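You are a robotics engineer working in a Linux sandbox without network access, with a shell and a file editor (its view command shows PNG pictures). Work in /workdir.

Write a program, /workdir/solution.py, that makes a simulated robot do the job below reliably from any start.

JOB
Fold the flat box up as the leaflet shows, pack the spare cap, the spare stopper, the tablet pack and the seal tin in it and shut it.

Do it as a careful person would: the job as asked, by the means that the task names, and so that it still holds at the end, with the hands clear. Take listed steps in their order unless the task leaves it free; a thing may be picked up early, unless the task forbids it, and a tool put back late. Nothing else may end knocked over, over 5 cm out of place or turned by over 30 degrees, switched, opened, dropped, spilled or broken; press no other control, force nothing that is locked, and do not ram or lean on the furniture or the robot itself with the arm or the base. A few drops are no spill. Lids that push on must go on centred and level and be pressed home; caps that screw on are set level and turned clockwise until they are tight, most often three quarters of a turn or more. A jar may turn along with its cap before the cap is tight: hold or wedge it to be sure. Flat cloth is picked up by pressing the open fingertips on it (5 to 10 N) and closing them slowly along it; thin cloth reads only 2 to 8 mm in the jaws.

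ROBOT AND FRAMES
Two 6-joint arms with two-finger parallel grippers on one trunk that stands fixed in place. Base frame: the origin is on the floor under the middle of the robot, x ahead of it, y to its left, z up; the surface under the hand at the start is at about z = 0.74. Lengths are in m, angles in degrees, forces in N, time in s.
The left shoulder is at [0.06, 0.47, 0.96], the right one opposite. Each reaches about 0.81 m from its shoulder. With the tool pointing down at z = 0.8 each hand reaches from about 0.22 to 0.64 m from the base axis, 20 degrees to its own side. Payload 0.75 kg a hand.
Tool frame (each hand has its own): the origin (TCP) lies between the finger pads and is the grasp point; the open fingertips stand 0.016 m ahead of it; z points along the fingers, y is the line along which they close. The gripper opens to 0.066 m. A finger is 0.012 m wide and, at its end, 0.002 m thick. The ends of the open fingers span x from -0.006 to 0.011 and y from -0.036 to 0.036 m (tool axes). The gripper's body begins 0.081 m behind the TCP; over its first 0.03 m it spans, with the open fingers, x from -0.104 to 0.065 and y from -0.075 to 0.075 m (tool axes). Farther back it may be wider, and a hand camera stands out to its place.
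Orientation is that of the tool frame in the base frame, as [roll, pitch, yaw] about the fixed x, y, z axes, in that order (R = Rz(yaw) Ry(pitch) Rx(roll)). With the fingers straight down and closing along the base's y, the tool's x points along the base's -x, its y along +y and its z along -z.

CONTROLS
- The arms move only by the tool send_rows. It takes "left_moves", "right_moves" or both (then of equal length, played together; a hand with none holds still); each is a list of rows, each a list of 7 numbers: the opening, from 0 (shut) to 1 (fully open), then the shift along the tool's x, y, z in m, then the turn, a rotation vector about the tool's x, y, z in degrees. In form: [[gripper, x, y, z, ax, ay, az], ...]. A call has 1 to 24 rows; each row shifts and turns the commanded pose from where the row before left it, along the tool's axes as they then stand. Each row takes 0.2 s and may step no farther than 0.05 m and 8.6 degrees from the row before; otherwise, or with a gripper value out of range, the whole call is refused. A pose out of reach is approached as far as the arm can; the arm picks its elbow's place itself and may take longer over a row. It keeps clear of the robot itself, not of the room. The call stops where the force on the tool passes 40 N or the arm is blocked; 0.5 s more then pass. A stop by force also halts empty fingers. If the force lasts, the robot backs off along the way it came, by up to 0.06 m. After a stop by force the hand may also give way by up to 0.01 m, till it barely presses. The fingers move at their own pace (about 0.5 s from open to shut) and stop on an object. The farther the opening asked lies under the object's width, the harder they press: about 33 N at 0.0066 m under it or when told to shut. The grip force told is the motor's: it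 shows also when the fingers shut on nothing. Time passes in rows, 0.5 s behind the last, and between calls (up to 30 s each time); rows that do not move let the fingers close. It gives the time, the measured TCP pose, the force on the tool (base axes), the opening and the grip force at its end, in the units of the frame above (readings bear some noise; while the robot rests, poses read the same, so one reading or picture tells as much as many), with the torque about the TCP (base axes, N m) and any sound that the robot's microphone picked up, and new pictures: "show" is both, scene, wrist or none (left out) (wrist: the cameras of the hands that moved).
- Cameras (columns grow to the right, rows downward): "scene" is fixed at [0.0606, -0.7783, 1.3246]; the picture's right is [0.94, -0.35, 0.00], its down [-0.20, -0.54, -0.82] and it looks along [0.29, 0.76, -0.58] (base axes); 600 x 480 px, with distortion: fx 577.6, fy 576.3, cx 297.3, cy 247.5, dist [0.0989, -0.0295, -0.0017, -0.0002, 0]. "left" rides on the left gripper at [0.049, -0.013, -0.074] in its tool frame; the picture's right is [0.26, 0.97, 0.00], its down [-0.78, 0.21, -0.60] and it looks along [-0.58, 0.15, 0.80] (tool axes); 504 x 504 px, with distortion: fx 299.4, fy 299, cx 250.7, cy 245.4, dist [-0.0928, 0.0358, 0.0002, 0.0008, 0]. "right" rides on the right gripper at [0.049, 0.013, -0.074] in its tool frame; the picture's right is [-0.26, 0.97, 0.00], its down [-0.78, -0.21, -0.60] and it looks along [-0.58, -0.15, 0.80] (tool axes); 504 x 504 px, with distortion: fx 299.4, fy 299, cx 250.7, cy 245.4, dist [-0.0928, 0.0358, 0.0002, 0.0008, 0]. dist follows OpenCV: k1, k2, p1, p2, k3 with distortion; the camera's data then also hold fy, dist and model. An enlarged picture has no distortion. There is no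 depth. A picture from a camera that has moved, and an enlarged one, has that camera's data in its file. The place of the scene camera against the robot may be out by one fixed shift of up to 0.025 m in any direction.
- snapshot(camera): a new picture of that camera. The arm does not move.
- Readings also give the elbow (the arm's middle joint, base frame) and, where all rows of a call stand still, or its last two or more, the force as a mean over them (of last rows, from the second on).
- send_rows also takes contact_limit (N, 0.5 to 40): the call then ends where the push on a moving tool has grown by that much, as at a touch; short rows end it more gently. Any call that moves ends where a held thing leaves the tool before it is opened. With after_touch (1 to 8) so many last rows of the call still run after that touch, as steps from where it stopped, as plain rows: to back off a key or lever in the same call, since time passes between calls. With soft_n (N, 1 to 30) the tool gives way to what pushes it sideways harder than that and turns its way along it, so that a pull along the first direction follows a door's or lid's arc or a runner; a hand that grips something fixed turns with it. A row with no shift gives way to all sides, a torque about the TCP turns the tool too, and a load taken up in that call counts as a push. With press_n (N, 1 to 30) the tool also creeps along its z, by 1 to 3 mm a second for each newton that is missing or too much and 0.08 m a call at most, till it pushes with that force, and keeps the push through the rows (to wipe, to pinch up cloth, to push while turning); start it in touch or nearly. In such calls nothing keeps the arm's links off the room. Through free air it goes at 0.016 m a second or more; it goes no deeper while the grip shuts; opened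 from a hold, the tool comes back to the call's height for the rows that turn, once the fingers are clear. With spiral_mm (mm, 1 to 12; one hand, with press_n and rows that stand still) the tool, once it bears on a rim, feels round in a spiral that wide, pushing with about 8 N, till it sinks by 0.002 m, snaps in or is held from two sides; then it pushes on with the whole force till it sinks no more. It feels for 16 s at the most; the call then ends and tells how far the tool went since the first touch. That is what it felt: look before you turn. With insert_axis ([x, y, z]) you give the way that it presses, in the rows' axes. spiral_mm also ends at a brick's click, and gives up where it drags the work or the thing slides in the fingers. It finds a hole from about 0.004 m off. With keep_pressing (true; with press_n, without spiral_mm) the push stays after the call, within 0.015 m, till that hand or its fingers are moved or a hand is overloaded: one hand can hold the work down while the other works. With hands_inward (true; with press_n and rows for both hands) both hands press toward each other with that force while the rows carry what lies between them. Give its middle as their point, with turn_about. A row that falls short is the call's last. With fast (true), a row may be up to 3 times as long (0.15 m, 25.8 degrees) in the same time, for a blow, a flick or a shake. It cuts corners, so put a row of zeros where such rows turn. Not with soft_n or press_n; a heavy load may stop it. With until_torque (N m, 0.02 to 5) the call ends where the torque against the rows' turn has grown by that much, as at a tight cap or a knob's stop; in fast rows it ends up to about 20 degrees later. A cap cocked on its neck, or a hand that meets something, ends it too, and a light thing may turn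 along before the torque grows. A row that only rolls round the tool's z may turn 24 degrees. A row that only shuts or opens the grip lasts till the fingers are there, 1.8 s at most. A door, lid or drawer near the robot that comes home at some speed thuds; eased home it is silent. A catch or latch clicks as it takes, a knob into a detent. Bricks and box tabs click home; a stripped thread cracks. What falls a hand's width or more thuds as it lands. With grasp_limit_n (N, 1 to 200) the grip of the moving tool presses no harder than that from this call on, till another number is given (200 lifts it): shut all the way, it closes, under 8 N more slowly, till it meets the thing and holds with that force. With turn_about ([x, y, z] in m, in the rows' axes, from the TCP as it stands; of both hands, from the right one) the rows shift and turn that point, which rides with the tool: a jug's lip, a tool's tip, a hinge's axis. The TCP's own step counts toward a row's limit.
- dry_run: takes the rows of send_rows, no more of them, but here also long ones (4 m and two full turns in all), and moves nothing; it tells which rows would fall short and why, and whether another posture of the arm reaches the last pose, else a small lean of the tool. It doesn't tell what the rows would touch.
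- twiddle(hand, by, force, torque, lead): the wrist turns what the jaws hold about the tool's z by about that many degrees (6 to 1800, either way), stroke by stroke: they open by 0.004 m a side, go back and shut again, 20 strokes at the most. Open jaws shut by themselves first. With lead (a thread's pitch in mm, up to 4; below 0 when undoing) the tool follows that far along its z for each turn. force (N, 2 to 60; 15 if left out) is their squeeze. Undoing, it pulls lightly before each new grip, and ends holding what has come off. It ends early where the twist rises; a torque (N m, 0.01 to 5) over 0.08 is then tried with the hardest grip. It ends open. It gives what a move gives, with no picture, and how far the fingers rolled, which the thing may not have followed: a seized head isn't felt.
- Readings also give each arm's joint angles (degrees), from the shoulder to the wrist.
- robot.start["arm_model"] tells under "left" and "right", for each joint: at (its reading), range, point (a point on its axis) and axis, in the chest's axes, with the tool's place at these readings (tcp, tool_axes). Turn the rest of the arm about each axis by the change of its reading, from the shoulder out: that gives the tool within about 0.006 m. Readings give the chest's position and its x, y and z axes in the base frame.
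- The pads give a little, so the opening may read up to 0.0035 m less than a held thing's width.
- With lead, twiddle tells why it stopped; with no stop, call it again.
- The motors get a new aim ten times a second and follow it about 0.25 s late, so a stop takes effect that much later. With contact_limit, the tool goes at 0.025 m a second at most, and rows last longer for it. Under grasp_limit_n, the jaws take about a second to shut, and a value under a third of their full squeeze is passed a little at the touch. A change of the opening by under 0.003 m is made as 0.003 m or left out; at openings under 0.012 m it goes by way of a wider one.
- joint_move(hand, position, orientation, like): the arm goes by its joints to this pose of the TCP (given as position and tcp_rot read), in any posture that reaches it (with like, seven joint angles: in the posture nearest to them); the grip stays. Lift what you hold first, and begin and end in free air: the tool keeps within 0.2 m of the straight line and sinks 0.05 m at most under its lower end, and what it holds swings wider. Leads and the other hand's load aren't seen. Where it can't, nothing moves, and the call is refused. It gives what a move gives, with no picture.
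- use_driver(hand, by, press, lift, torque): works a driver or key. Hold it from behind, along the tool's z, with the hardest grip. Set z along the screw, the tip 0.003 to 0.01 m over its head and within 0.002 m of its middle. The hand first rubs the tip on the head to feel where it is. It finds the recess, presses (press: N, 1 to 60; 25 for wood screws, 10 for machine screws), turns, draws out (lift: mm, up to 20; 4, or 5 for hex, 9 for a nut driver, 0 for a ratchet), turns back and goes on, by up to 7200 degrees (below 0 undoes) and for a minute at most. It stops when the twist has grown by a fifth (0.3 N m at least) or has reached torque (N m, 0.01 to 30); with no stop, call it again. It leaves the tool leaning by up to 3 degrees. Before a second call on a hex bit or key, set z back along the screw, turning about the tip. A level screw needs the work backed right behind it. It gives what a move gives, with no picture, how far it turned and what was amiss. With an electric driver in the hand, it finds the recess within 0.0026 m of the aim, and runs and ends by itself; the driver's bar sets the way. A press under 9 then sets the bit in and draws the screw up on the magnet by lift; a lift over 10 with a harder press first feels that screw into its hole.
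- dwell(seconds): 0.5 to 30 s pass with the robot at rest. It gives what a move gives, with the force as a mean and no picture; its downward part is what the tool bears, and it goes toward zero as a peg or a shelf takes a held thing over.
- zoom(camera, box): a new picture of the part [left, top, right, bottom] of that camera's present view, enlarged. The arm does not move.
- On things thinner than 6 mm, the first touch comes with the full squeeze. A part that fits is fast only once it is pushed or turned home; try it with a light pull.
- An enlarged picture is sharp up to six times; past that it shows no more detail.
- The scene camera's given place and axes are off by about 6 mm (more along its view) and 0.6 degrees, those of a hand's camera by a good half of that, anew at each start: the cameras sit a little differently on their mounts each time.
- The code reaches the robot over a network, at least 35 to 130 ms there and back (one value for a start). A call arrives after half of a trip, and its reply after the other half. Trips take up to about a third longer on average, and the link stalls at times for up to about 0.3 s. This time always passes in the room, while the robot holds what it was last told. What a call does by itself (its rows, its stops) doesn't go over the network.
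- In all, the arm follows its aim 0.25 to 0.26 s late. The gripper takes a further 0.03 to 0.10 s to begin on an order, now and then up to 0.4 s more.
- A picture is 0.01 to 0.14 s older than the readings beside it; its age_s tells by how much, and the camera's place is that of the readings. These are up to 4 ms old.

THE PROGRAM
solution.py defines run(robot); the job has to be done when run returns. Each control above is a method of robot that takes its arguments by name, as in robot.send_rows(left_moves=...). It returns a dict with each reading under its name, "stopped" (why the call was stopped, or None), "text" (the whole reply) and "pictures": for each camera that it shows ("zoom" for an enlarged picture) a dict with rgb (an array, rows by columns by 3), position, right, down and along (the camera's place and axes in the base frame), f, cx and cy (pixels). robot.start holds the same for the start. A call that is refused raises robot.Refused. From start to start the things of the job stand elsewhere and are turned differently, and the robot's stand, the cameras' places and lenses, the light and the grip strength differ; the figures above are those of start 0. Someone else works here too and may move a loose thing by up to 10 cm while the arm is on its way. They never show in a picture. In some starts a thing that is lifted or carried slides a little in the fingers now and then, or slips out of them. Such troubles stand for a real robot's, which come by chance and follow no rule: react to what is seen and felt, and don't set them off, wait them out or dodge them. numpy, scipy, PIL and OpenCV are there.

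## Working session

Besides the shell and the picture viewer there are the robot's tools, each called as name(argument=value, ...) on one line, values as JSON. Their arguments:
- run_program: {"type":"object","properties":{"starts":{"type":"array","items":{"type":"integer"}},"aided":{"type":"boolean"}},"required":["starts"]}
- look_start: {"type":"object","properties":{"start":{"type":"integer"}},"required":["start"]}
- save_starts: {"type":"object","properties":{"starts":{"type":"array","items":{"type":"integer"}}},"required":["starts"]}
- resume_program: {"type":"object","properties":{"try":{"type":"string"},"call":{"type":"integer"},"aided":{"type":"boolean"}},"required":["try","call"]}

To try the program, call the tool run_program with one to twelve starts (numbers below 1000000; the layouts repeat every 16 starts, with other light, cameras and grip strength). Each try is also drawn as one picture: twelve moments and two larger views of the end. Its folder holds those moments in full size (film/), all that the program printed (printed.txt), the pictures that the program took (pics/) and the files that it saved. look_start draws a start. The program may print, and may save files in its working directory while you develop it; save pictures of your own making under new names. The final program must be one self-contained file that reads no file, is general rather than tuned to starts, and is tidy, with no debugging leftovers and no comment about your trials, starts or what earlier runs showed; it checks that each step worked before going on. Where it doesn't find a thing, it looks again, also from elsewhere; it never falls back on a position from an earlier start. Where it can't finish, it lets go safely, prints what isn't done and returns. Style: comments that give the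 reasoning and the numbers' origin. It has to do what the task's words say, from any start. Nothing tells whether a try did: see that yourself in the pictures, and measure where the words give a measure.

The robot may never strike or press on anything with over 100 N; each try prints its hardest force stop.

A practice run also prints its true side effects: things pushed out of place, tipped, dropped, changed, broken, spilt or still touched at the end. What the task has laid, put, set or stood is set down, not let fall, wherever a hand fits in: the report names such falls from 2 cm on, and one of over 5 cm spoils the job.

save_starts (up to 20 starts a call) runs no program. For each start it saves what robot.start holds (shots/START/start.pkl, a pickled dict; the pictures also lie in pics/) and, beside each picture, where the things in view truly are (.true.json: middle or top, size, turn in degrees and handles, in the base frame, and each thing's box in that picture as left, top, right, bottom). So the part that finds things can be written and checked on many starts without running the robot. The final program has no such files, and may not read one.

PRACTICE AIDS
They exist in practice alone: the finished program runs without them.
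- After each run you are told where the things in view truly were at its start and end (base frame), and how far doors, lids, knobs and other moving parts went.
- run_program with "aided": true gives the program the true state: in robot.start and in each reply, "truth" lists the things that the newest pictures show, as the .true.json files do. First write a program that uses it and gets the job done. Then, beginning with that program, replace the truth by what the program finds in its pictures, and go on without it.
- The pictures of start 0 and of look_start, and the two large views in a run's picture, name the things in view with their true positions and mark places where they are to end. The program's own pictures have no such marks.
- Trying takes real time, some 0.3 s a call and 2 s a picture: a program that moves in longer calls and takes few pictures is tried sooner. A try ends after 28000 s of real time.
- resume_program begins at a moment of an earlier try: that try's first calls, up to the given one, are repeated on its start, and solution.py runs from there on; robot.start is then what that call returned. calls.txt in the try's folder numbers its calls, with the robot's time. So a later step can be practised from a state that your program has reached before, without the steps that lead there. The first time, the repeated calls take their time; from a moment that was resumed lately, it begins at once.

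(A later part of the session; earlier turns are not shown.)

```bash
cd /workdir; cat src/f_fold.py
```

```text
# --------------------------------------------------------------------------------------------------
# Folding.  A crease yields at about 14 degrees; bent farther and held for some seconds, it springs
# back to 0.58 of the angle.  So each panel is bent well past the angle that it is to keep.
# --------------------------------------------------------------------------------------------------
KEPT = 0.58
HOLD = 4.0
HOOKED = (52, 42, 65)           # where front wall, wall top and inner wall spring back to from their locked place


class Crease:
    """Axes at one place of a crease: `out` along the unbent panel, `up` off it, `side` along it toward the hand's side."""

    def __init__(self, box, hand, panel, along):
        parent, out, distance = CREASES[panel]
        self.origin = box.at(*(vec(*out) * distance + along * np.abs(out[::-1])), CARD / 2, parent)
        self.out, self.up = box.way(*out, 0, parent), box.way(0, 0, 1, parent)
        self.axis = np.cross(self.out, self.up)
        self.side = self.axis * np.sign(self.axis @ box.way(0.01, 1)) * (1 if hand == "left" else -1)
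        # The inner wall's tabs are not counted.
        self.width = (OUTLINES[panel] @ out).max() - distance - 3.1 * (panel == "inner")

    def at(self, out, up):
        return self.origin + out * self.out + up * self.up

    def turn(self, angle):
        return expm(rad(angle) * self.axis)

    def hand(self, lean_out, lean_side, roll):
        """Fingers that close across the crease; returns the axes and which finger (sign of y) is the outer one."""
        z = -(self.up + np.tan(rad(lean_side)) * self.side)
        R = self.turn(-lean_out) @ tool(z, np.cross(z, -roll * self.side))
        return R, np.sign(R[:, 1] @ self.out)


class Pinch:
    """Starts a fold in card that lies flat, where no finger gets under it.

    One fingertip presses on the card inside the crease, the other stands on the table against the panel's edge.
    Closing them while the hand rolls up lifts the edge by friction.
    """

    def __init__(self, box, hand, panel, along, lean=0):
        self.crease = c = Crease(Box(box.centre, box.yaw), hand, panel, along)
        self.R, self.outer = c.hand(0, lean, -1)
        # The inner wall's bend is shared by two creases.
        self.peak = 43 if panel == "inner" else 30
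        # The outer fingertip lands 4.5 mm off the edge.
        self.foot = c.at(c.width + 4.5 - SPAN, 5 * np.sin(rad(lean)) + CARD / 2)

    def pose(self, tilt, g=SPAN, share=0.0, up=0.0, press=26, apart=SPAN, shove=0):
        """The hand tilted about the inner fingertip; `share` of the press goes to the outer one."""
        R = self.crease.turn(tilt) @ self.R
        return Pose(self.foot + up * UP + R[:, 1] * self.outer * apart * share, R, g,
                    (0, self.outer * apart * (share - 0.5), TIP), -press * UP - shove * self.crease.out, press == 0)

    def keys(self):
        return [self.pose(-7, share=1, up=4.5), self.pose(2, up=80), self.pose(0.72 * self.peak - 3, apart=55)]


class Push:
    """Bends a panel whose edge stands off the table, with the pad of the outer one of the open fingers."""

    def __init__(self, box, hand, panel, along, lean_out=8, lean_side=20, roll=1, g=SPAN):
        self.crease, self.g, self.first = Crease(box, hand, panel, along), g, max(box.angles[panel], 0)
        self.R, self.outer = self.crease.hand(lean_out, lean_side, roll)
        self.rest = 5 * np.sin(rad(lean_side))

    def tip(self, out, up, push=(0, 0, 0)):
        return Pose(self.crease.at(out, up + self.rest), self.R, self.g, (0, self.outer * self.g / 2, TIP), push)

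    def pose(self, angle):
        """The fingertip hangs a little below the edge; the crease takes about 5 N there, and at first the finger
        also has to press inward, so that the edge does not slide off it."""
        c, a = self.crease, rad(angle)
        push = c.turn(angle) @ (5 * c.up - np.interp(angle, (30, 65), (6, 0)) * c.out)
        under = np.interp(angle, (30, 90), (np.clip(c.width * np.sin(rad(self.first)) - 4, 6, 12), 11))
        if angle < 90:
            return self.tip(c.width * np.cos(a) + 1, max(c.width * np.sin(a) - under, -3), push)
        return self.tip((c.width - under) * np.cos(a) + 1.5 * np.sin(a), (c.width - under) * np.sin(a) - 1.5 * np.cos(a), push)


class Folder(Worker):
    def against(self, hand, poses, pace, share=0.7, **options):
        """Moves one hand while the other, which pins the box, leans against its push."""
        held = self.arms[other(hand)].goal
        self.go(pace, **{hand: poses, other(hand): [held.but(push=held.push * UP - share * p.push * LEVEL) for p in poses]}, **options)

    def pinch_up(self, hand, pinch, squeeze=19):
        arm, c, pose, peak = self.arms[hand], pinch.crease, pinch.pose, pinch.peak

        def heights():
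            return np.array([arm.point((0, s * pinch.outer * arm.width / 2, TIP))[2] for s in (-1, 1)])

        self.hover(hand, pose(2, up=80, press=0))
        self.move(hand, pose(2, up=12, press=0), 20, free=True)
        # Both tips have to bear, which they do only within a degree of tilt; so each is first touched down alone.
        self.move(hand, [pose(2, press=0), pose(2)], 5)
        floor = heights()
        self.move(hand, pose(-7, share=1, up=4.5, press=22), 3)
        floor[1] = heights()[1]
        level = deg((floor[1] - floor[0]) / SPAN)
        for _ in range(4):
            self.move(hand, pose(level, share=0.2), 2)
            off = heights() - floor
            if off[0] < 0.25 and off[1] < 0.6:
                break
            level -= deg((off[1] - off[0] - 0.2) / SPAN)
        self.move(hand, pose(level, 53, 0.1, apart=61), 50, grasp_limit_n=14)
        self.note(("squeezed", round(level, 1), _, floor - TABLE, self.reading[hand + "_finger_force"]))
        inside = arm.width - c.width
        pinch.foot = pinch.foot + c.out * ((arm.point((0, -pinch.outer * arm.width / 2, TIP)) - pinch.foot) @ c.out)

        def bent(angle, under, **more):
            reach = vec(inside + c.width * np.cos(rad(angle)), c.width * np.sin(rad(angle)))
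            return pose(level + deg(np.arctan2(reach[1], reach[0])), min(norm(reach) - under, SPAN), apart=norm(reach), **more)

        # The edge holds by friction up to about a degree for each newton of squeeze; the inner tip would slide
        # under so hard a squeeze, were the hand not shoved against it.
        self.move(hand, [bent(3, 10, shove=3.5), bent(7, 10, shove=7)], 50)
        self.move(hand, [bent(a, 13, shove=7, press=min(25 + a / 5, 28)) for a in np.arange(8, peak + 1, 1.5)], 50, rest=5, grasp_limit_n=squeeze)
        self.note(("peak", self.reading[hand + "_finger_force"]))
        self.move(hand, [bent(0.73 * peak, 8, press=22), bent(peak / 3, 0, press=14), bent(peak / 5, -7, press=8)], 4)
        clear = bent(peak / 5, -9, press=0)
        self.move(hand, [clear.but(4 * UP), clear.but(70 * UP + 5 * c.out)], 15)

    def push_over(self, hand, push, top):
        first, c = push.first, push.crease
        start = push.pose(first)
        self.hover(hand, start.slack(8 * c.out + 80 * UP))
        self.move(hand, start.slack(8 * c.out + 4 * UP), 15, free=True)
        self.against(hand, [start.slack(), start.but(push=-7 * c.out if first < 30 else start.push)], 5)
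        self.note("edge")
        self.against(hand, [push.pose(a) for a in np.linspace(first, top, int((top - first) / 12) + 2)], 4.5)
        self.wait(HOLD)
        self.note("held")
        self.against(hand, [push.pose(a).slack() for a in np.linspace(top, KEPT * top - 14, 5)], 8)
        self.lift_clear(hand)

    def raise_panel(self, hand, panel, along, goal, spare, pin, lean=0, **how):
        """Brings a panel from flat to `goal` degrees, or up to `spare` less."""
        top = goal / KEPT
        u, v = self.box.local(Crease(self.box, hand, panel, along).origin)[:2]

        def keys(box):
            pinch, push = Pinch(box, hand, panel, along, lean), Push(box, hand, panel, along, **how)
            starting = pinch.keys() if box.angles[panel] < 5 else []
            return [(hand, p) for p in starting + [push.pose(push.first).but(8 * push.crease.out), push.pose(top)]] + [
                (other(hand), self.holder(box, other(hand), *pin))]

        def act():
            self.arrange(keys)
            if self.box.angles[panel] < 5:
                self.pinch_up(hand, Pinch(self.box, hand, panel, along, lean))
                self.box = self.box.bent({panel: 11})
            else:
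                self.pin(other(hand), self.holder(self.box, other(hand), *pin))
                self.push_over(hand, Push(self.box, hand, panel, along, **how), top)
                self.lift_clear(other(hand))
                self.box = self.box.bent({panel: goal})

        self.until(lambda: self.box.angles[panel] > goal - spare, act, lambda: self.look(u, v, [panel]), 7)
        # The edge of its shadow can make a panel look farther bent than it ever was.
        self.box = self.box.bent({panel: min(self.box.angles[panel], goal + 3)})

    def peg(self, box, ear, angle, off=0, push=0):
        """The outer fingertip behind an ear at this angle, 40 mm from its crease.

        The hand leans so that only the tip touches, low down: pushed higher up, the side tips inward and the ear jams on
        the flat wall under it.
        """
        hand, s = HANDS[ear[0] == "back ear"], ear[1]
        side, c, a = self.arms[hand].side, Crease(box, hand, ear, s * 108), rad(angle)
        z = -box.way(s * np.interp(angle, (50, 146), (0.07, -0.15)), 0.33 * side, 1)
        R, g = tool(z, np.cross(z, box.way(0, side))), np.interp(angle, (0, 50), (SPAN, 36))
        # The fingertip is 12 mm wide and 2 mm thick.
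        off += CARD / 2 + 6 * abs(np.sin(a)) + 2 * max(-np.cos(a), 0)
        at = (0, np.sign(R[:, 1] @ box.way(s, 0)) * g / 2, TIP)
        return Pose(c.origin + c.turn(angle) @ (40 * c.out - off * c.up), R, g, at, push * c.turn(angle) @ c.up)

    def base_pin(self, box, hand):
        return self.holder(box, hand, 0, 5, 32, 12) if hand == "left" else self.holder(box, hand, 0, -30)

    def tray_keys(self, box):
        keys = [(h, self.base_pin(box, h)) for h in HANDS]
        for hand, name in zip(HANDS, ("front ear", "back ear")):
            keys += [(hand, self.peg(box, (name, s), a, 14).but(up * UP)) for s in (NEAR, FAR) for a, up in ((0, 60), (0, 0), (145, 0))]
        return keys + self.front_keys(box)

    def fold_ear(self, ear, top=146):
        """A finger sweeps round the ear's crease like a peg."""
        hand = HANDS[ear[0] == "back ear"]
        self.arrange(self.tray_keys)
        first, peg = self.box.angles[ear], lambda *a, **k: self.peg(self.box, ear, *a, **k)
        self.pin(other(hand), self.base_pin(self.box, other(hand)), 18)
        self.hover(hand, peg(first, 14).but(60 * UP))
        self.move(hand, peg(first, 14), 15, free=True)
        self.move(hand, [peg(first + a, push=2.5) for a in (0, 12, 24, 36)], 7)
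        self.note("begun")
        self.move(hand, [peg(a, push=2.5) for a in np.linspace(first + 36, top, 9)], 7)
        self.wait(HOLD)
        self.note("held")
        self.move(hand, [peg(a) for a in np.linspace(top, KEPT * top - 15, 5)], 10)
        self.lift_clear(*HANDS)
        self.box = self.box.bent({ear: KEPT * top})

    def on_inner(self, box, angles, g, lean, force=0, radius=33, off=1.5, finger=-1):
        """A left fingertip on the inner wall's outer face, for these angles of front wall, wall top and inner wall."""
        box = box.bent(zip(FRONT, angles))
        R = tool(-box.way(0, np.tan(rad(lean)), 1), box.way(0, 1))
        return Pose(box.at(38, 124 + radius, CARD / 2 - off, "inner"), R, g, (0, finger * g / 2 - 1, TIP), box.way(0, 0, force, "inner"))

    def clamp(self, box, g, up, press=0):
        """The right hand's inner fingertip on the base at the foot of the near side, the other finger outside it."""
        c = Crease(box, "right", ("side", NEAR), -12)
        R, outer = c.hand(-3, 20, 1)
        return Pose(c.at(-4.5, up + 3.2), R, g, (0, -outer * g / 2, TIP), -press * UP, press == 0)

    def on_top(self, box):
        """The shut right hand on the wall top, leaning away from the left one."""
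        z = -box.way(-0.62, -0.3, 1)
        return self.either("right", Pose(box.at(-60, 69, 49), tool(z, np.cross(z, box.way(0, 1))), 0))

    def front_keys(self, box):
        pinch = Pinch(box, "left", "inner", 0)
        left = pinch.keys() + [self.on_inner(box, (0, 0, 0), 36, 48, radius=50, finger=1),
                               self.on_inner(box, (89, 75, 20), 36, 30, finger=1), self.on_inner(box, (90, 92, 60), 30, 0)]
        return [("left", p) for p in left] + [("right", self.clamp(box, 44, 0)), ("right", self.on_top(box))]

    def clamp_side(self):
        """Pins the box and holds the near side upright, so that its ear stops the front wall at 90 degrees."""
        tip, inward = lambda *a: self.clamp(self.box, *a), self.box.way(1, 0)
        self.hover("right", tip(44, 90).but(8 * inward))
        self.move("right", [tip(44, 45).but(8 * inward), tip(44, 8).but(2 * inward)], 15, free=True)
        self.move("right", [tip(44, 0), tip(44, 0, 20)], 6)
        self.move("right", [tip(g, 0, 20) for g in (36, 28, 20, 12, 4, 0)], 8, grasp_limit_n=20)
        self.note("clamped")

    def roll_front(self):
        """The outer finger slides under the inner wall, raises the front wall and bends the wall top over."""
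        outer = lambda angles, lean, force=0, **more: self.on_inner(self.box, angles, 36, lean, force, finger=1, **more)
        start = outer((0, 0, 0), 48, radius=51)
        self.hover("left", start.but(80 * UP))
        self.move("left", start.but(12 * UP), free=True)
        self.move("left", [start.but(3.5 * UP), outer((0, 0, 0), 48, radius=34).but(3.5 * UP)], 5)
        self.note("under")
        # The angles are those in which the three creases yield under a push on the inner wall.
        self.against("left", [outer(*step) for step in (
            ((3, 14, 8), 48, 2), ((12, 20, 12), 48, 3), ((25, 22, 13), 45, 3), ((40, 22, 13), 40, 3), ((55, 22, 13), 35, 3),
            ((70, 22, 13), 30, 3), ((88, 24, 14), 30, 4), ((89, 40, 17), 30, 6), ((89, 55, 18), 30, 6), ((89, 75, 20), 30, 6))], 6, 0.5)
        self.wait(2)
        self.note("rolled")
        self.against("left", [outer(angles, 30) for angles in ((85, 60, 15), (65, 48, 10), (45, 38, 6))], 10)
        self.move("left", self.arms["left"].goal.but(self.box.way(0, 15, 30)))
        self.box = self.box.bent(zip(FRONT, (52, 43, 10)))

    def draw_down(self):
        """The fingers straddle the front wall and draw the inner wall down against it."""
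        first, inner = [self.box.angles[k] for k in FRONT], lambda *a, **k: self.on_inner(self.box, *a, **k)
        if first[1] + first[2] < 80:
            start = inner(first, 36, 25, off=12)
            way = [inner(np.maximum(first, angles), *more) for angles, *more in (
                (first, 36, 25, 0), ((70, 55, 13), 40, 20, 3), ((88, 65, 17), 45, 15, 5), ((89, 75, 20), 45, 10, 6), ((89, 92, 28), 44, 6, 7))]
        else:
            # A wall that has been down before stands bent like a hook; the outer finger has to set it upright.
            start = inner(HOOKED, 52, 42, off=10)
            way = [inner((front, *HOOKED[1:]), g, lean).but(push=self.box.way(0, -force))
                   for front, g, lean, force in ((52, 42, 42, 0), (70, 39, 26, 3), (89, 39, 8, 4))]
        self.hover("left", start.but(45 * UP))
        self.move("left", start, 15, free=True)
        self.against("left", way, 5, 0.5, grasp_limit_n=12)
        self.note("hooked")
        for angles, g in (((89, 92, 45), 37), ((90, 92, 60), 30)):
            self.against("left", [inner(angles, g, 0).but(push=self.box.way(0, 4, -8), lead=False)], 4, 0.6)
            self.note(angles)

    def land_on_top(self):
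        """The box gives way to the left hand by some millimetres; that hand's outer finger tells where the wall now is."""
        left = self.arms["left"]
        shift = self.box.local(left.point((0, left.width / 2, TIP)))[1] - CREASES["front"][2] - CARD / 2
        top = self.on_top(self.box).but(self.box.way(0, np.clip(shift, -6, 6)))
        self.move("right", top.but(20 * UP), 20, free=True)
        self.move("right", top, 6)
        return top

    def lock_front(self):
        """The left hand pinches the two walls together, so lightly that the inner one can slide, and the right hand
        presses on the wall top till both tabs click.  If an ear is caught under the wall top, each round of pinching,
        pressing and easing works it a little farther."""
        left, right = self.arms["left"], self.arms["right"]
        pinch = Pose(self.box.at(38, 69, 17), left.goal.R, 0, push=-4 * UP, lead=False)
        self.against("left", [pinch.but(g=22), pinch], 50, grasp_limit_n=10)
        self.note("pinched")
        held = right.goal.slack(g=44)
        self.move("right", held, 10)
        self.move("right", held.but(self.box.way(10, 0, 60)), 15)
        self.box, self.clicks = self.box.bent(zip(FRONT, (89, 80, 95))), 0
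        self.hover("right", self.on_top(self.box).but(self.box.way(-60, -60, 60)))
        top = self.land_on_top()
        press = lambda force, rest=3: self.move("right", top.but(push=-force * UP, lead=False), 6, rest=rest)
        for turn in range(8):
            press(31 if turn else 28)
            # Both walls with an ear between them are 10 mm thick.  A gap means that a tab stands on the base, short
            # of its slot: it gets on only while the press is off.
            if 12.5 < left.width < 20:
                self.note("standing")
                press(1)
                self.grip("left", 0, 22)
                self.grip("left", 0, 12)
                self.note("eased")
                press(31)
            self.note(("pressed", self.clicks))
            if right.point()[2] < top.p[2] - 9:
                self.note("slid off")
                self.move("right", top.but(right.point() - top.p + 25 * UP), 10)
                top = self.land_on_top()
                continue
            gaping = left.width > 12.5
            self.grip("left", 18)
            self.wait(1)
            self.note(("opened", self.clicks))
            if self.clicks > 1 or turn == 7:
                break
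            press(8, 2)
            press(20, 0)
            self.grip("left", 0, 22 if gaping or turn % 3 == 1 else 14)
        # Opened wide, the fingers come free even of a wall that springs back.
        self.move("left", [pinch.slack(g=30), pinch.slack(self.box.way(0, 7), g=SPAN)], 12)
        self.move("right", top.but(30 * UP), 10)
        self.lift_clear(*HANDS)
        self.box = self.box.bent(LATCHED if self.clicks > 1 else zip(FRONT, HOOKED))

    def fold_front(self):
        self.arrange(self.front_keys)
        front, top = self.box.angles["front"], self.box.angles["top"]
        # A fingertip gets under an edge that stands 3 mm high.  Each further pinch would weaken the inner wall's crease.
        if front < 25 and self.box.at(0, 165, 0, "inner")[2] < TABLE + 3.3:
            self.pinch_up("left", Pinch(self.box, "left", "inner", 0), 16)
            self.box = self.box.bent({"top": 10, "inner": 6})
            return
        self.clamp_side()
        if front + top < 60:
            self.roll_front()
            self.look(0, 100, FRONT, ["left"])
            if self.box.angles["front"] < 30:
                raise Trouble("the finger missed the front wall")
        self.draw_down()
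        self.lock_front()

    def on_flap_edge(self, box, back, g, up=0):
        box = box.bent({"back": 0.8 * back, "lid": 0.25 * back})
        R = tool(box.way(0, 1, -0.15, "flap"), box.way(0, 0, 1, "flap"))
        return Pose(box.at(0, -277 - up, CARD / 2, "flap"), R, g)

    def lift_lid(self, top=40):
        """The right hand takes the flap and lifts the lid till it stays off the table."""
        grip = lambda *a: self.on_flap_edge(self.box, *a)
        self.hover("right", grip(0, 30, 70))
        self.move("right", grip(0, 30), 15, free=True)
        self.grip("right", 0, 15)
        self.move("right", [grip(a, 0) for a in np.linspace(0, top, 7)], 10)
        self.wait(3)
        self.note("lifted")
        self.move("right", [grip(a, 0) for a in np.linspace(top, 0.4 * top, 4)], 10)
        self.move("right", [grip(0.4 * top, 30), grip(0.4 * top, 30, 45)], 15)
        self.box = self.box.bent({"back": 11, "lid": 1})

    def under_lid(self, box, back, lid, under=14, off=0):
        """The pad of the right hand's rear finger on the lid's outer face, at its end."""
        box = box.bent({"back": back, "lid": lid})
        R = tool(-box.way(0, -np.tan(rad(40)), 1), box.way(0, 1))
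        way = R[:, 2] if R[:, 2] @ box.way(0, 0, -1, "lid") > 0 else box.way(0, 1, 0, "lid")
        return Pose(box.at(0, -255, -off, "lid") + under * way, R, SPAN, (0, -SPAN / 2, TIP))

    def back_keys(self, box):
        right = [self.on_flap_edge(box, 0, 30), self.on_flap_edge(box, 0, 30, 70), self.on_flap_edge(box, 40, 0),
                 self.under_lid(box, 11, 1, 10, 8), self.under_lid(box, 92, 12)]
        return [("right", p) for p in right] + [("left", self.holder(box, "left", 0, -5, 28))]

    def raise_back(self):
        self.pin("left", self.holder(self.box, "left", 0, -5, 28), 14)
        if self.box.at(0, -255, 0, "lid")[2] < TABLE + 20:
            self.lift_lid()
        else:
            back, lid = self.box.angles["back"], self.box.angles["lid"]
            start = self.under_lid(self.box, back, lid, 10, 8)
            self.hover("right", start.but(self.box.way(0, -45, 70)))
            self.move("right", [start.but(self.box.way(0, -20, 10)), start], 15, free=True)
            self.move("right", [self.under_lid(self.box, a, 12) for a in np.linspace(back, 92, 13)], 12)
            self.wait(HOLD)
            self.note("held")
            self.move("right", [self.under_lid(self.box, a, 4) for a in np.linspace(90, 45, 7)], 20)
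            self.move("right", self.arms["right"].goal.but(self.box.way(0, -50, 30)))
            self.box = self.box.bent({"back": 44, "lid": 2})
        self.lift_clear("left")
```

```bash
cd /workdir; cat src/d_see.py | sed -n 1,280p
```

```text
# --------------------------------------------------------------------------------------------------
# Seeing.  Only the hand cameras are used: they can be put where the view is free.
# --------------------------------------------------------------------------------------------------
# The table as a grid of cells, x along the first axis.
CELL, CORNER = 3.0, vec(90, -660)
GRID = np.dstack([*np.meshgrid(CORNER[0] + CELL * np.arange(240), CORNER[1] + CELL * np.arange(440), indexing="ij"),
                  np.full((240, 440), TABLE)])
# A colour cast shifts log(red / blue) alike for all things; the card lies this far above the blue table.
CARD_WARMTH = 0.83


class Picture:
    """A hand camera's picture, with the motor angles at which it was taken."""

    def __init__(self, arm, shot):
        self.arm, self.q = arm, arm.q.copy()
        self.eye, self.axes = arm.camera()
        self.focal, self.middle = vec(shot["f"], shot.get("fy", shot["f"])), vec(shot["cx"], shot["cy"])
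        self.dist = shot.get("dist", np.zeros(5))
        rgb = shot["rgb"].astype(np.float32) + 1
        red, green, blue = np.log(cv2.GaussianBlur(rgb, (0, 0), 1.0)).transpose(2, 0, 1)
        self.light = (red + green + blue) / 3
        lit = self.light > np.log(30)
        counts = gaussian_filter1d(np.histogram((red - blue)[self.light > np.log(55)], np.arange(-0.7, 0.91, 0.01))[0] * 1.0, 2)
        # A picture full of white paper would mislead, so the cast has to be close to that of all the camera's pictures.
        arm.hues = arm.hues + counts
        usual = np.abs(np.arange(65) - (arm.hues[:65] ** 0.3 + arm.hues[83:148] ** 0.3).argmax()) < 5
        cast = -0.695 + 0.01 * ((counts[:65] + counts[83:148] + 1) * usual).argmax()
        # Warmth is 0 on the table, 1 on card and about 0.45 on anything grey; both are close to 0.05 in greenness.
        self.warmth, self.greenness = (red - blue - cast) / CARD_WARMTH, green - (red + blue) / 2
        plain = lit & (np.abs(self.greenness - 0.05) < 0.14)
        self.card, self.table = plain & (np.abs(self.warmth - 1.05) < 0.3), plain & (np.abs(self.warmth) < 0.2)
        # Brightness counts from that of the table; white paper may come close to its hue, but is much brighter.
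        self.light -= np.median(self.light[self.table | self.card] if (self.table | self.card).any() else self.light)
        self.table &= self.light < 0.4
        # This mix is nought for the table in light and in shade, so its steps lie just on the card's edges.
        self.cover = cv2.GaussianBlur(rgb[..., 0] - np.float32(np.exp(cast)) * rgb[..., 2], (0, 0), 0.6)

    def move(self, twist):
        self.eye, self.axes = self.eye + twist[:3], expm(twist[3:]) @ self.axes

    def pixels(self, points):
        p = (points - self.eye) @ self.axes
        xy = p[..., :2] / np.maximum(p[..., 2:], 1)
        r2 = np.minimum((xy ** 2).sum(-1, keepdims=True), 2)
        k1, k2, p1, p2 = self.dist[:4]
        xy = xy * (1 + k1 * r2 + k2 * r2 ** 2 + 2 * (xy @ vec(p2, p1))[..., None]) + r2 * vec(p2, p1)
        return xy * self.focal + self.middle

    def sample(self, image, points):
        """The image's values at these points in space; nought outside the picture."""
        pixels = self.pixels(points)
        return map_coordinates(np.float32(image), [pixels[..., 1], pixels[..., 0]], order=1)

    def evidence(self):
        """For each cell of the table: 1 if its ray shows card, -1 if bare table, else 0."""
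        return self.sample(1.0 * self.card - self.table, GRID)

    def shadow(self, solids, twist=np.zeros(6)):
        """The cells that these convex solids hide from the camera, were it moved by the twist."""
        mask, turn = np.zeros(GRID.shape[:2], np.uint8), expm(twist[3:])
        for corners in solids:
            rays = (corners - self.eye - twist[:3]) @ turn
            cells = (self.eye[:2] + rays[:, :2] * (self.eye[2] - TABLE) / np.maximum(-rays[:, 2:], 15) - CORNER) / CELL
            cv2.fillConvexPoly(mask, cv2.convexHull(np.int32(16 * cells[:, ::-1])), 1, shift=4)
        return mask

    def edges(self, box, reach):
        """Looks for the box's edges up to `reach` pixels from where they should be.

        Returns the points, their directions and panels, how far off each edge was found (mm), and how sure that is.
        """
        points, across, panels, backed = box.contours(self.eye)
        pixel = norm(points - self.eye, axis=1) / self.focal[0]
        steps = np.arange(-reach - 4, reach + 4.1, 0.5)
        line = points[:, None] + across[:, None] * (pixel[:, None] * steps)[..., None]
        card, table, cover, light = (self.sample(image, line) for image in (self.card, self.table, self.cover, self.light))
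        inner, outer, before, after = np.s_[:, :-16], np.s_[:, 16:], np.s_[:, 7:-9], np.s_[:, 9:-7]
        bare = (cover[before] - cover[after]) / np.maximum(cover[inner], 5) * (card[inner] > 0.5) * (table[outer] > 0.5)
        # Card before card shows only as a step in brightness.
        shaded = np.abs(light[before] - light[after]) * (card[inner] > 0.5) * (card[outer] > 0.5)
        strength = np.where(backed[:, None], shaded / 0.03, bare / 0.08)
        best = (strength * (1 - 0.3 * np.abs(steps[8:-8]) / reach)).argmax(1)
        inside = (best > 0) & (best < strength.shape[1] - 1)
        a, b, c = (strength[np.arange(len(best)), np.clip(best + k, 0, strength.shape[1] - 1)] for k in (-1, 0, 1))
        offset = steps[best + 8] + 0.2 * ~backed + 0.25 * np.clip((a - c) / np.minimum(a - 2 * b + c, -1e-6), -1, 1)
        found = inside & (b > 1)
        sigma = pixel * np.where(backed, 2, 1)
        return points[found], across[found], panels[found], (offset * pixel)[found], sigma[found]


def search(score, spread, rounds=7, count=150):
    """The best offset in a normal distribution with this covariance, by drawing closer round the best draws."""
    random = np.random.default_rng(0)
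    draws, scores = np.zeros((1, len(spread))), [score(np.zeros(len(spread)))]
    middle, cloud = draws[0], spread
    for _ in range(rounds):
        new = random.multivariate_normal(middle, cloud, count, method="eigh")
        draws, scores = np.vstack([draws, new]), scores + [score(d) for d in new]
        elite = draws[np.argsort(scores)[-count // 8:]]
        middle, cloud = elite[len(elite) // 2:].mean(0), 1.5 * np.cov(elite.T) + 0.1 * cloud
    return draws[np.argmax(scores)]


def refine(pictures, box, spread, wobble, reaches):
    """Fits the box and the cameras to the edges in the pictures.

    `spread` is how far each of the box's numbers may be out, `wobble` the covariance of a camera's shift and turn.
    Returns the box, the edges' information matrix, and for each edge that was found its panel and whether it fits.
    """
    n = len(spread)
    prior = np.diag(np.r_[1 / (np.square(spread) + 1e-6), np.zeros(6 * len(pictures))])
    prior[n:, n:] = np.kron(np.eye(len(pictures)), np.linalg.inv(wobble))
    total = np.zeros(len(prior))
    for reach in reaches:
        rows, offsets, seen = [], [], []
        for i, picture in enumerate(pictures):
            points, across, panels, offset, sigma = picture.edges(box, reach)
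            J = np.zeros((len(points), len(prior)))
            J[:, :n] = box.leverage(points, across, panels)
            J[:, n + 6 * i:n + 6 * i + 6] = -np.c_[across, np.cross(points - picture.eye, across)]
            rows.append(J / sigma[:, None])
            offsets.append(offset / sigma)
            seen.append(panels)
        J, offsets = np.vstack(rows), np.concatenate(offsets)
        step, scale = np.zeros(len(prior)), max(reach / 6, 0.5)
        for _ in range(10):
            left = offsets - J @ step
            weights = 1 / (scale ** 2 + left ** 2)
            information = J.T @ (J * weights[:, None])
            step = np.linalg.solve(information + prior, J.T @ (weights * offsets) - prior @ total)
        total += step
        box = box.changed(step[:n])
        box = box.bent({k: 0.0 for k, angle in box.angles.items() if angle < 0})
        for i, picture in enumerate(pictures):
            picture.move(step[n + 6 * i:n + 6 * i + 6])
    return box, information, np.concatenate(seen), np.abs(left) < 1.2


def solids(box):
    return [box.corners(panel) for panel in PANELS]


# What a calibrated camera's place (mm) and turn may still be out by, from posture to posture.
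WOBBLE = np.diag(np.r_[[0.4] * 3, rad([0.1] * 3)] ** 2)
# Sizes of an arm's errors as the task gives them: a few degrees at the wrist, some millimetres at the mounts.
ERROR_SIZES = np.r_[rad([1.5, 0.7, 0.7, 5, 2.5, 4]), [3] * 3, rad([0.6, 0.6]), [4] * 3, rad([0.3] * 3)]


class Calibration:
    """The flat blank is a target of known shape: each picture of it tells where the camera truly was."""

    def __init__(self, arms, pictures):
        self.arms, self.sightings = arms, []
        self.first = self.blank = self.find_blank(pictures)
        self.sizes = np.r_[ERROR_SIZES, ERROR_SIZES, 40, 40, 8]
        self.state, self.covariance = np.zeros(37), np.eye(37)

    @staticmethod
    def find_blank(pictures):
        """Slides the blank's outline, at all turns, over what the pictures show on the table."""
        evidence, found = np.float32(sum(picture.evidence() for picture in pictures)), []
        for yaw in range(-180, 180, 5):
            template = np.zeros((221, 221), np.float32)
            for corners in solids(Box((0, 0), yaw)):
                cv2.fillConvexPoly(template, cv2.convexHull(np.int32(corners[:, 1::-1] / CELL + 110.5)), 1)
            score = cv2.filter2D(evidence, -1, template, borderType=cv2.BORDER_CONSTANT)
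            found.append((score.max(), GRID.reshape(-1, 3)[score.argmax()], yaw))
        score, centre, yaw = max(found, key=lambda f: f[0] * (1 if abs(f[2]) < 90 else 0.9))
        if score < 0.4 * template.sum():
            raise Trouble("the flat box is not to be seen")
        return Box(centre, yaw)

    def unpack(self, state):
        x = state * self.sizes
        return dict(zip(HANDS, (x[:17], x[17:34]))), self.first.changed(x[34:])

    def misfit(self, state, sightings):
        """For each sighting, the twist from the camera as it was seen (in the blank's frame) to the camera as modelled."""
        errors, blank = self.unpack(state)
        R, t = blank.frame()
        twists = []
        for arm, q, eye, axes, _ in sightings:
            place, turned = arm.camera(q, errors[arm.name])
            twists.append(np.r_[place - t - R @ eye, logm(turned @ (R @ axes).T)])
        return twists

    def sighting(self, picture, weight=None):
        return picture.arm, picture.q, self.blank.local(picture.eye), self.blank.frame()[0].T @ picture.axes, weight

    def doubt(self, picture):
        """The covariance of the picture's camera against the blank, as things stand."""
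        sighting = [self.sighting(picture)]
        J = np.array([self.misfit(self.state + 0.01 * d, sighting)[0] for d in np.eye(37)]).T / 0.01
        return J @ self.covariance @ J.T + WOBBLE

    def add(self, picture):
        """Takes in a picture; returns whether the blank was found in it."""
        picture.eye, picture.axes = picture.arm.camera(picture.q)
        doubt, evidence, parts = self.doubt(picture), picture.evidence(), solids(self.blank)
        if deg(np.sqrt(np.trace(doubt[3:, 3:]))) > 1:
            picture.move(search(lambda twist: (evidence * picture.shadow(parts, twist)).sum(), 2 * doubt))
        _, information, _, fits = refine([picture], self.blank, np.zeros(17), 4 * doubt, (20, 14, 10, 6, 4, 3))
        if fits.sum() < 40 or fits.mean() < 0.8:
            return False
        covariance = np.linalg.inv(information[17:, 17:] / 4 + np.linalg.inv(100 * doubt)) + WOBBLE
        self.sightings.append(self.sighting(picture, np.linalg.cholesky(np.linalg.inv(covariance)).T))
        fit = least_squares(lambda state: np.concatenate(
            [state] + [s[4] @ twist for s, twist in zip(self.sightings, self.misfit(state, self.sightings))]),
            self.state, loss="soft_l1", f_scale=2.5, max_nfev=8)
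        self.state, self.covariance = fit.x, np.linalg.inv(fit.jac.T @ fit.jac)
        errors, self.blank = self.unpack(self.state)
        for hand, arm in self.arms.items():
            arm.errors = errors[hand]
        return True


def locate(pictures, guesses, doubts, reach):
    """The box as the pictures show it, or None.

    It is expected within about `reach` of one of the guesses, but the creases in `doubts` may be bent anyhow.
    """
    evidence = [picture.evidence() for picture in pictures]

    def covered(box):
        parts = solids(box)
        return sum((cells * picture.shadow(parts)).sum() for picture, cells in zip(pictures, evidence))

    def matched(box):
        """Panels that stand before other card do not change the silhouette, so their edges count too."""
        total = covered(box)
        for picture in pictures:
            _, _, panels, offset, sigma = picture.edges(box, 3)
            total += 3 * (MOVES_WITH[panels][:, [HINGES.index(k) for k in doubts]].any(1) / (1 + (offset / sigma / 2) ** 2)).sum()
        return total

    def slid(box, spread):
        return box.changed(search(lambda d: covered(box.changed(d)), np.diag([spread, spread, spread / 3]) ** 2, 5, 60 + 2 * spread))

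    box = expected = max((slid(guess, reach) for guess in guesses), key=covered)
    # Sides and ears sag a little while others are worked on, till the front wall locks them.
    loose = np.r_[6, 6, 2, [4 if k in doubts else 2 * (k in TRAY and box.angles[k] > 2 and not box.latched) for k in HINGES]]
    for first in (True, False):
        box = box if first else slid(box, 4)
        if len(doubts) > 1:
            bent = lambda d: box.bent({k: np.clip(expected.angles[k] + a, 0, 110) for k, a in zip(doubts, d)})
            box = bent(search(lambda d: covered(bent(d)) - 0.3 * np.abs(d).sum(), 900 * np.eye(len(doubts)), 6, 80))
        for k in doubts if len(doubts) == 1 else ():
            box = max((box.bent({k: a}) for a in range(0, 130, 3)),
                      key=lambda b: (covered if first else matched)(b) - 0.2 * abs(b.angles[k] - expected.angles[k]))
        box, _, _, fits = refine(pictures, box, loose, WOBBLE, (8, 5, 3))
    # Stray edges may fit a wrong box too, but then bare table shows where it should stand.
    within = np.concatenate([cells[cv2.erode(picture.shadow(solids(box)), disc(5)) > 0] for picture, cells in zip(pictures, evidence)])
    return box if fits.sum() > 60 and fits.mean() > 0.75 and (within < -0.5).sum() < 0.08 * (within > 0.5).sum() else None


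def disc(radius):
    return cv2.getStructuringElement(cv2.MORPH_ELLIPSE, (2 * int(radius / CELL) + 1,) * 2)


class Table:
    """Which part of the table is free: whatever stands on it hides its blue from every side."""

    def __init__(self, pictures, blank):
        free = sum(cv2.erode(np.uint8(picture.evidence() < -0.5), disc(4)) for picture in pictures) > 0
        free |= (blank.distance(GRID.reshape(-1, 3)) < 1).reshape(free.shape)
        # Holes up to the size of the loose things are closed: those will be moved.
        self.free = cv2.morphologyEx(np.uint8(free), cv2.MORPH_CLOSE, disc(42))
        x, self.y, start = GRID[:, 0, 0], GRID[0, :, 1], int((400 - CORNER[0]) / CELL)
        self.front = np.percentile(x[start - np.cumprod(self.free[start::-1], 0).sum(0).astype(int) + 1][np.abs(self.y) < 330], 60)
        self.back = minimum_filter1d(400 + CELL * np.cumprod(self.free[start:], 0).sum(0), 15)
        self.back[self.back < 440] = 700

    def far_limit(self, y):
        return np.interp(y, self.y, self.back)


class Item:
```

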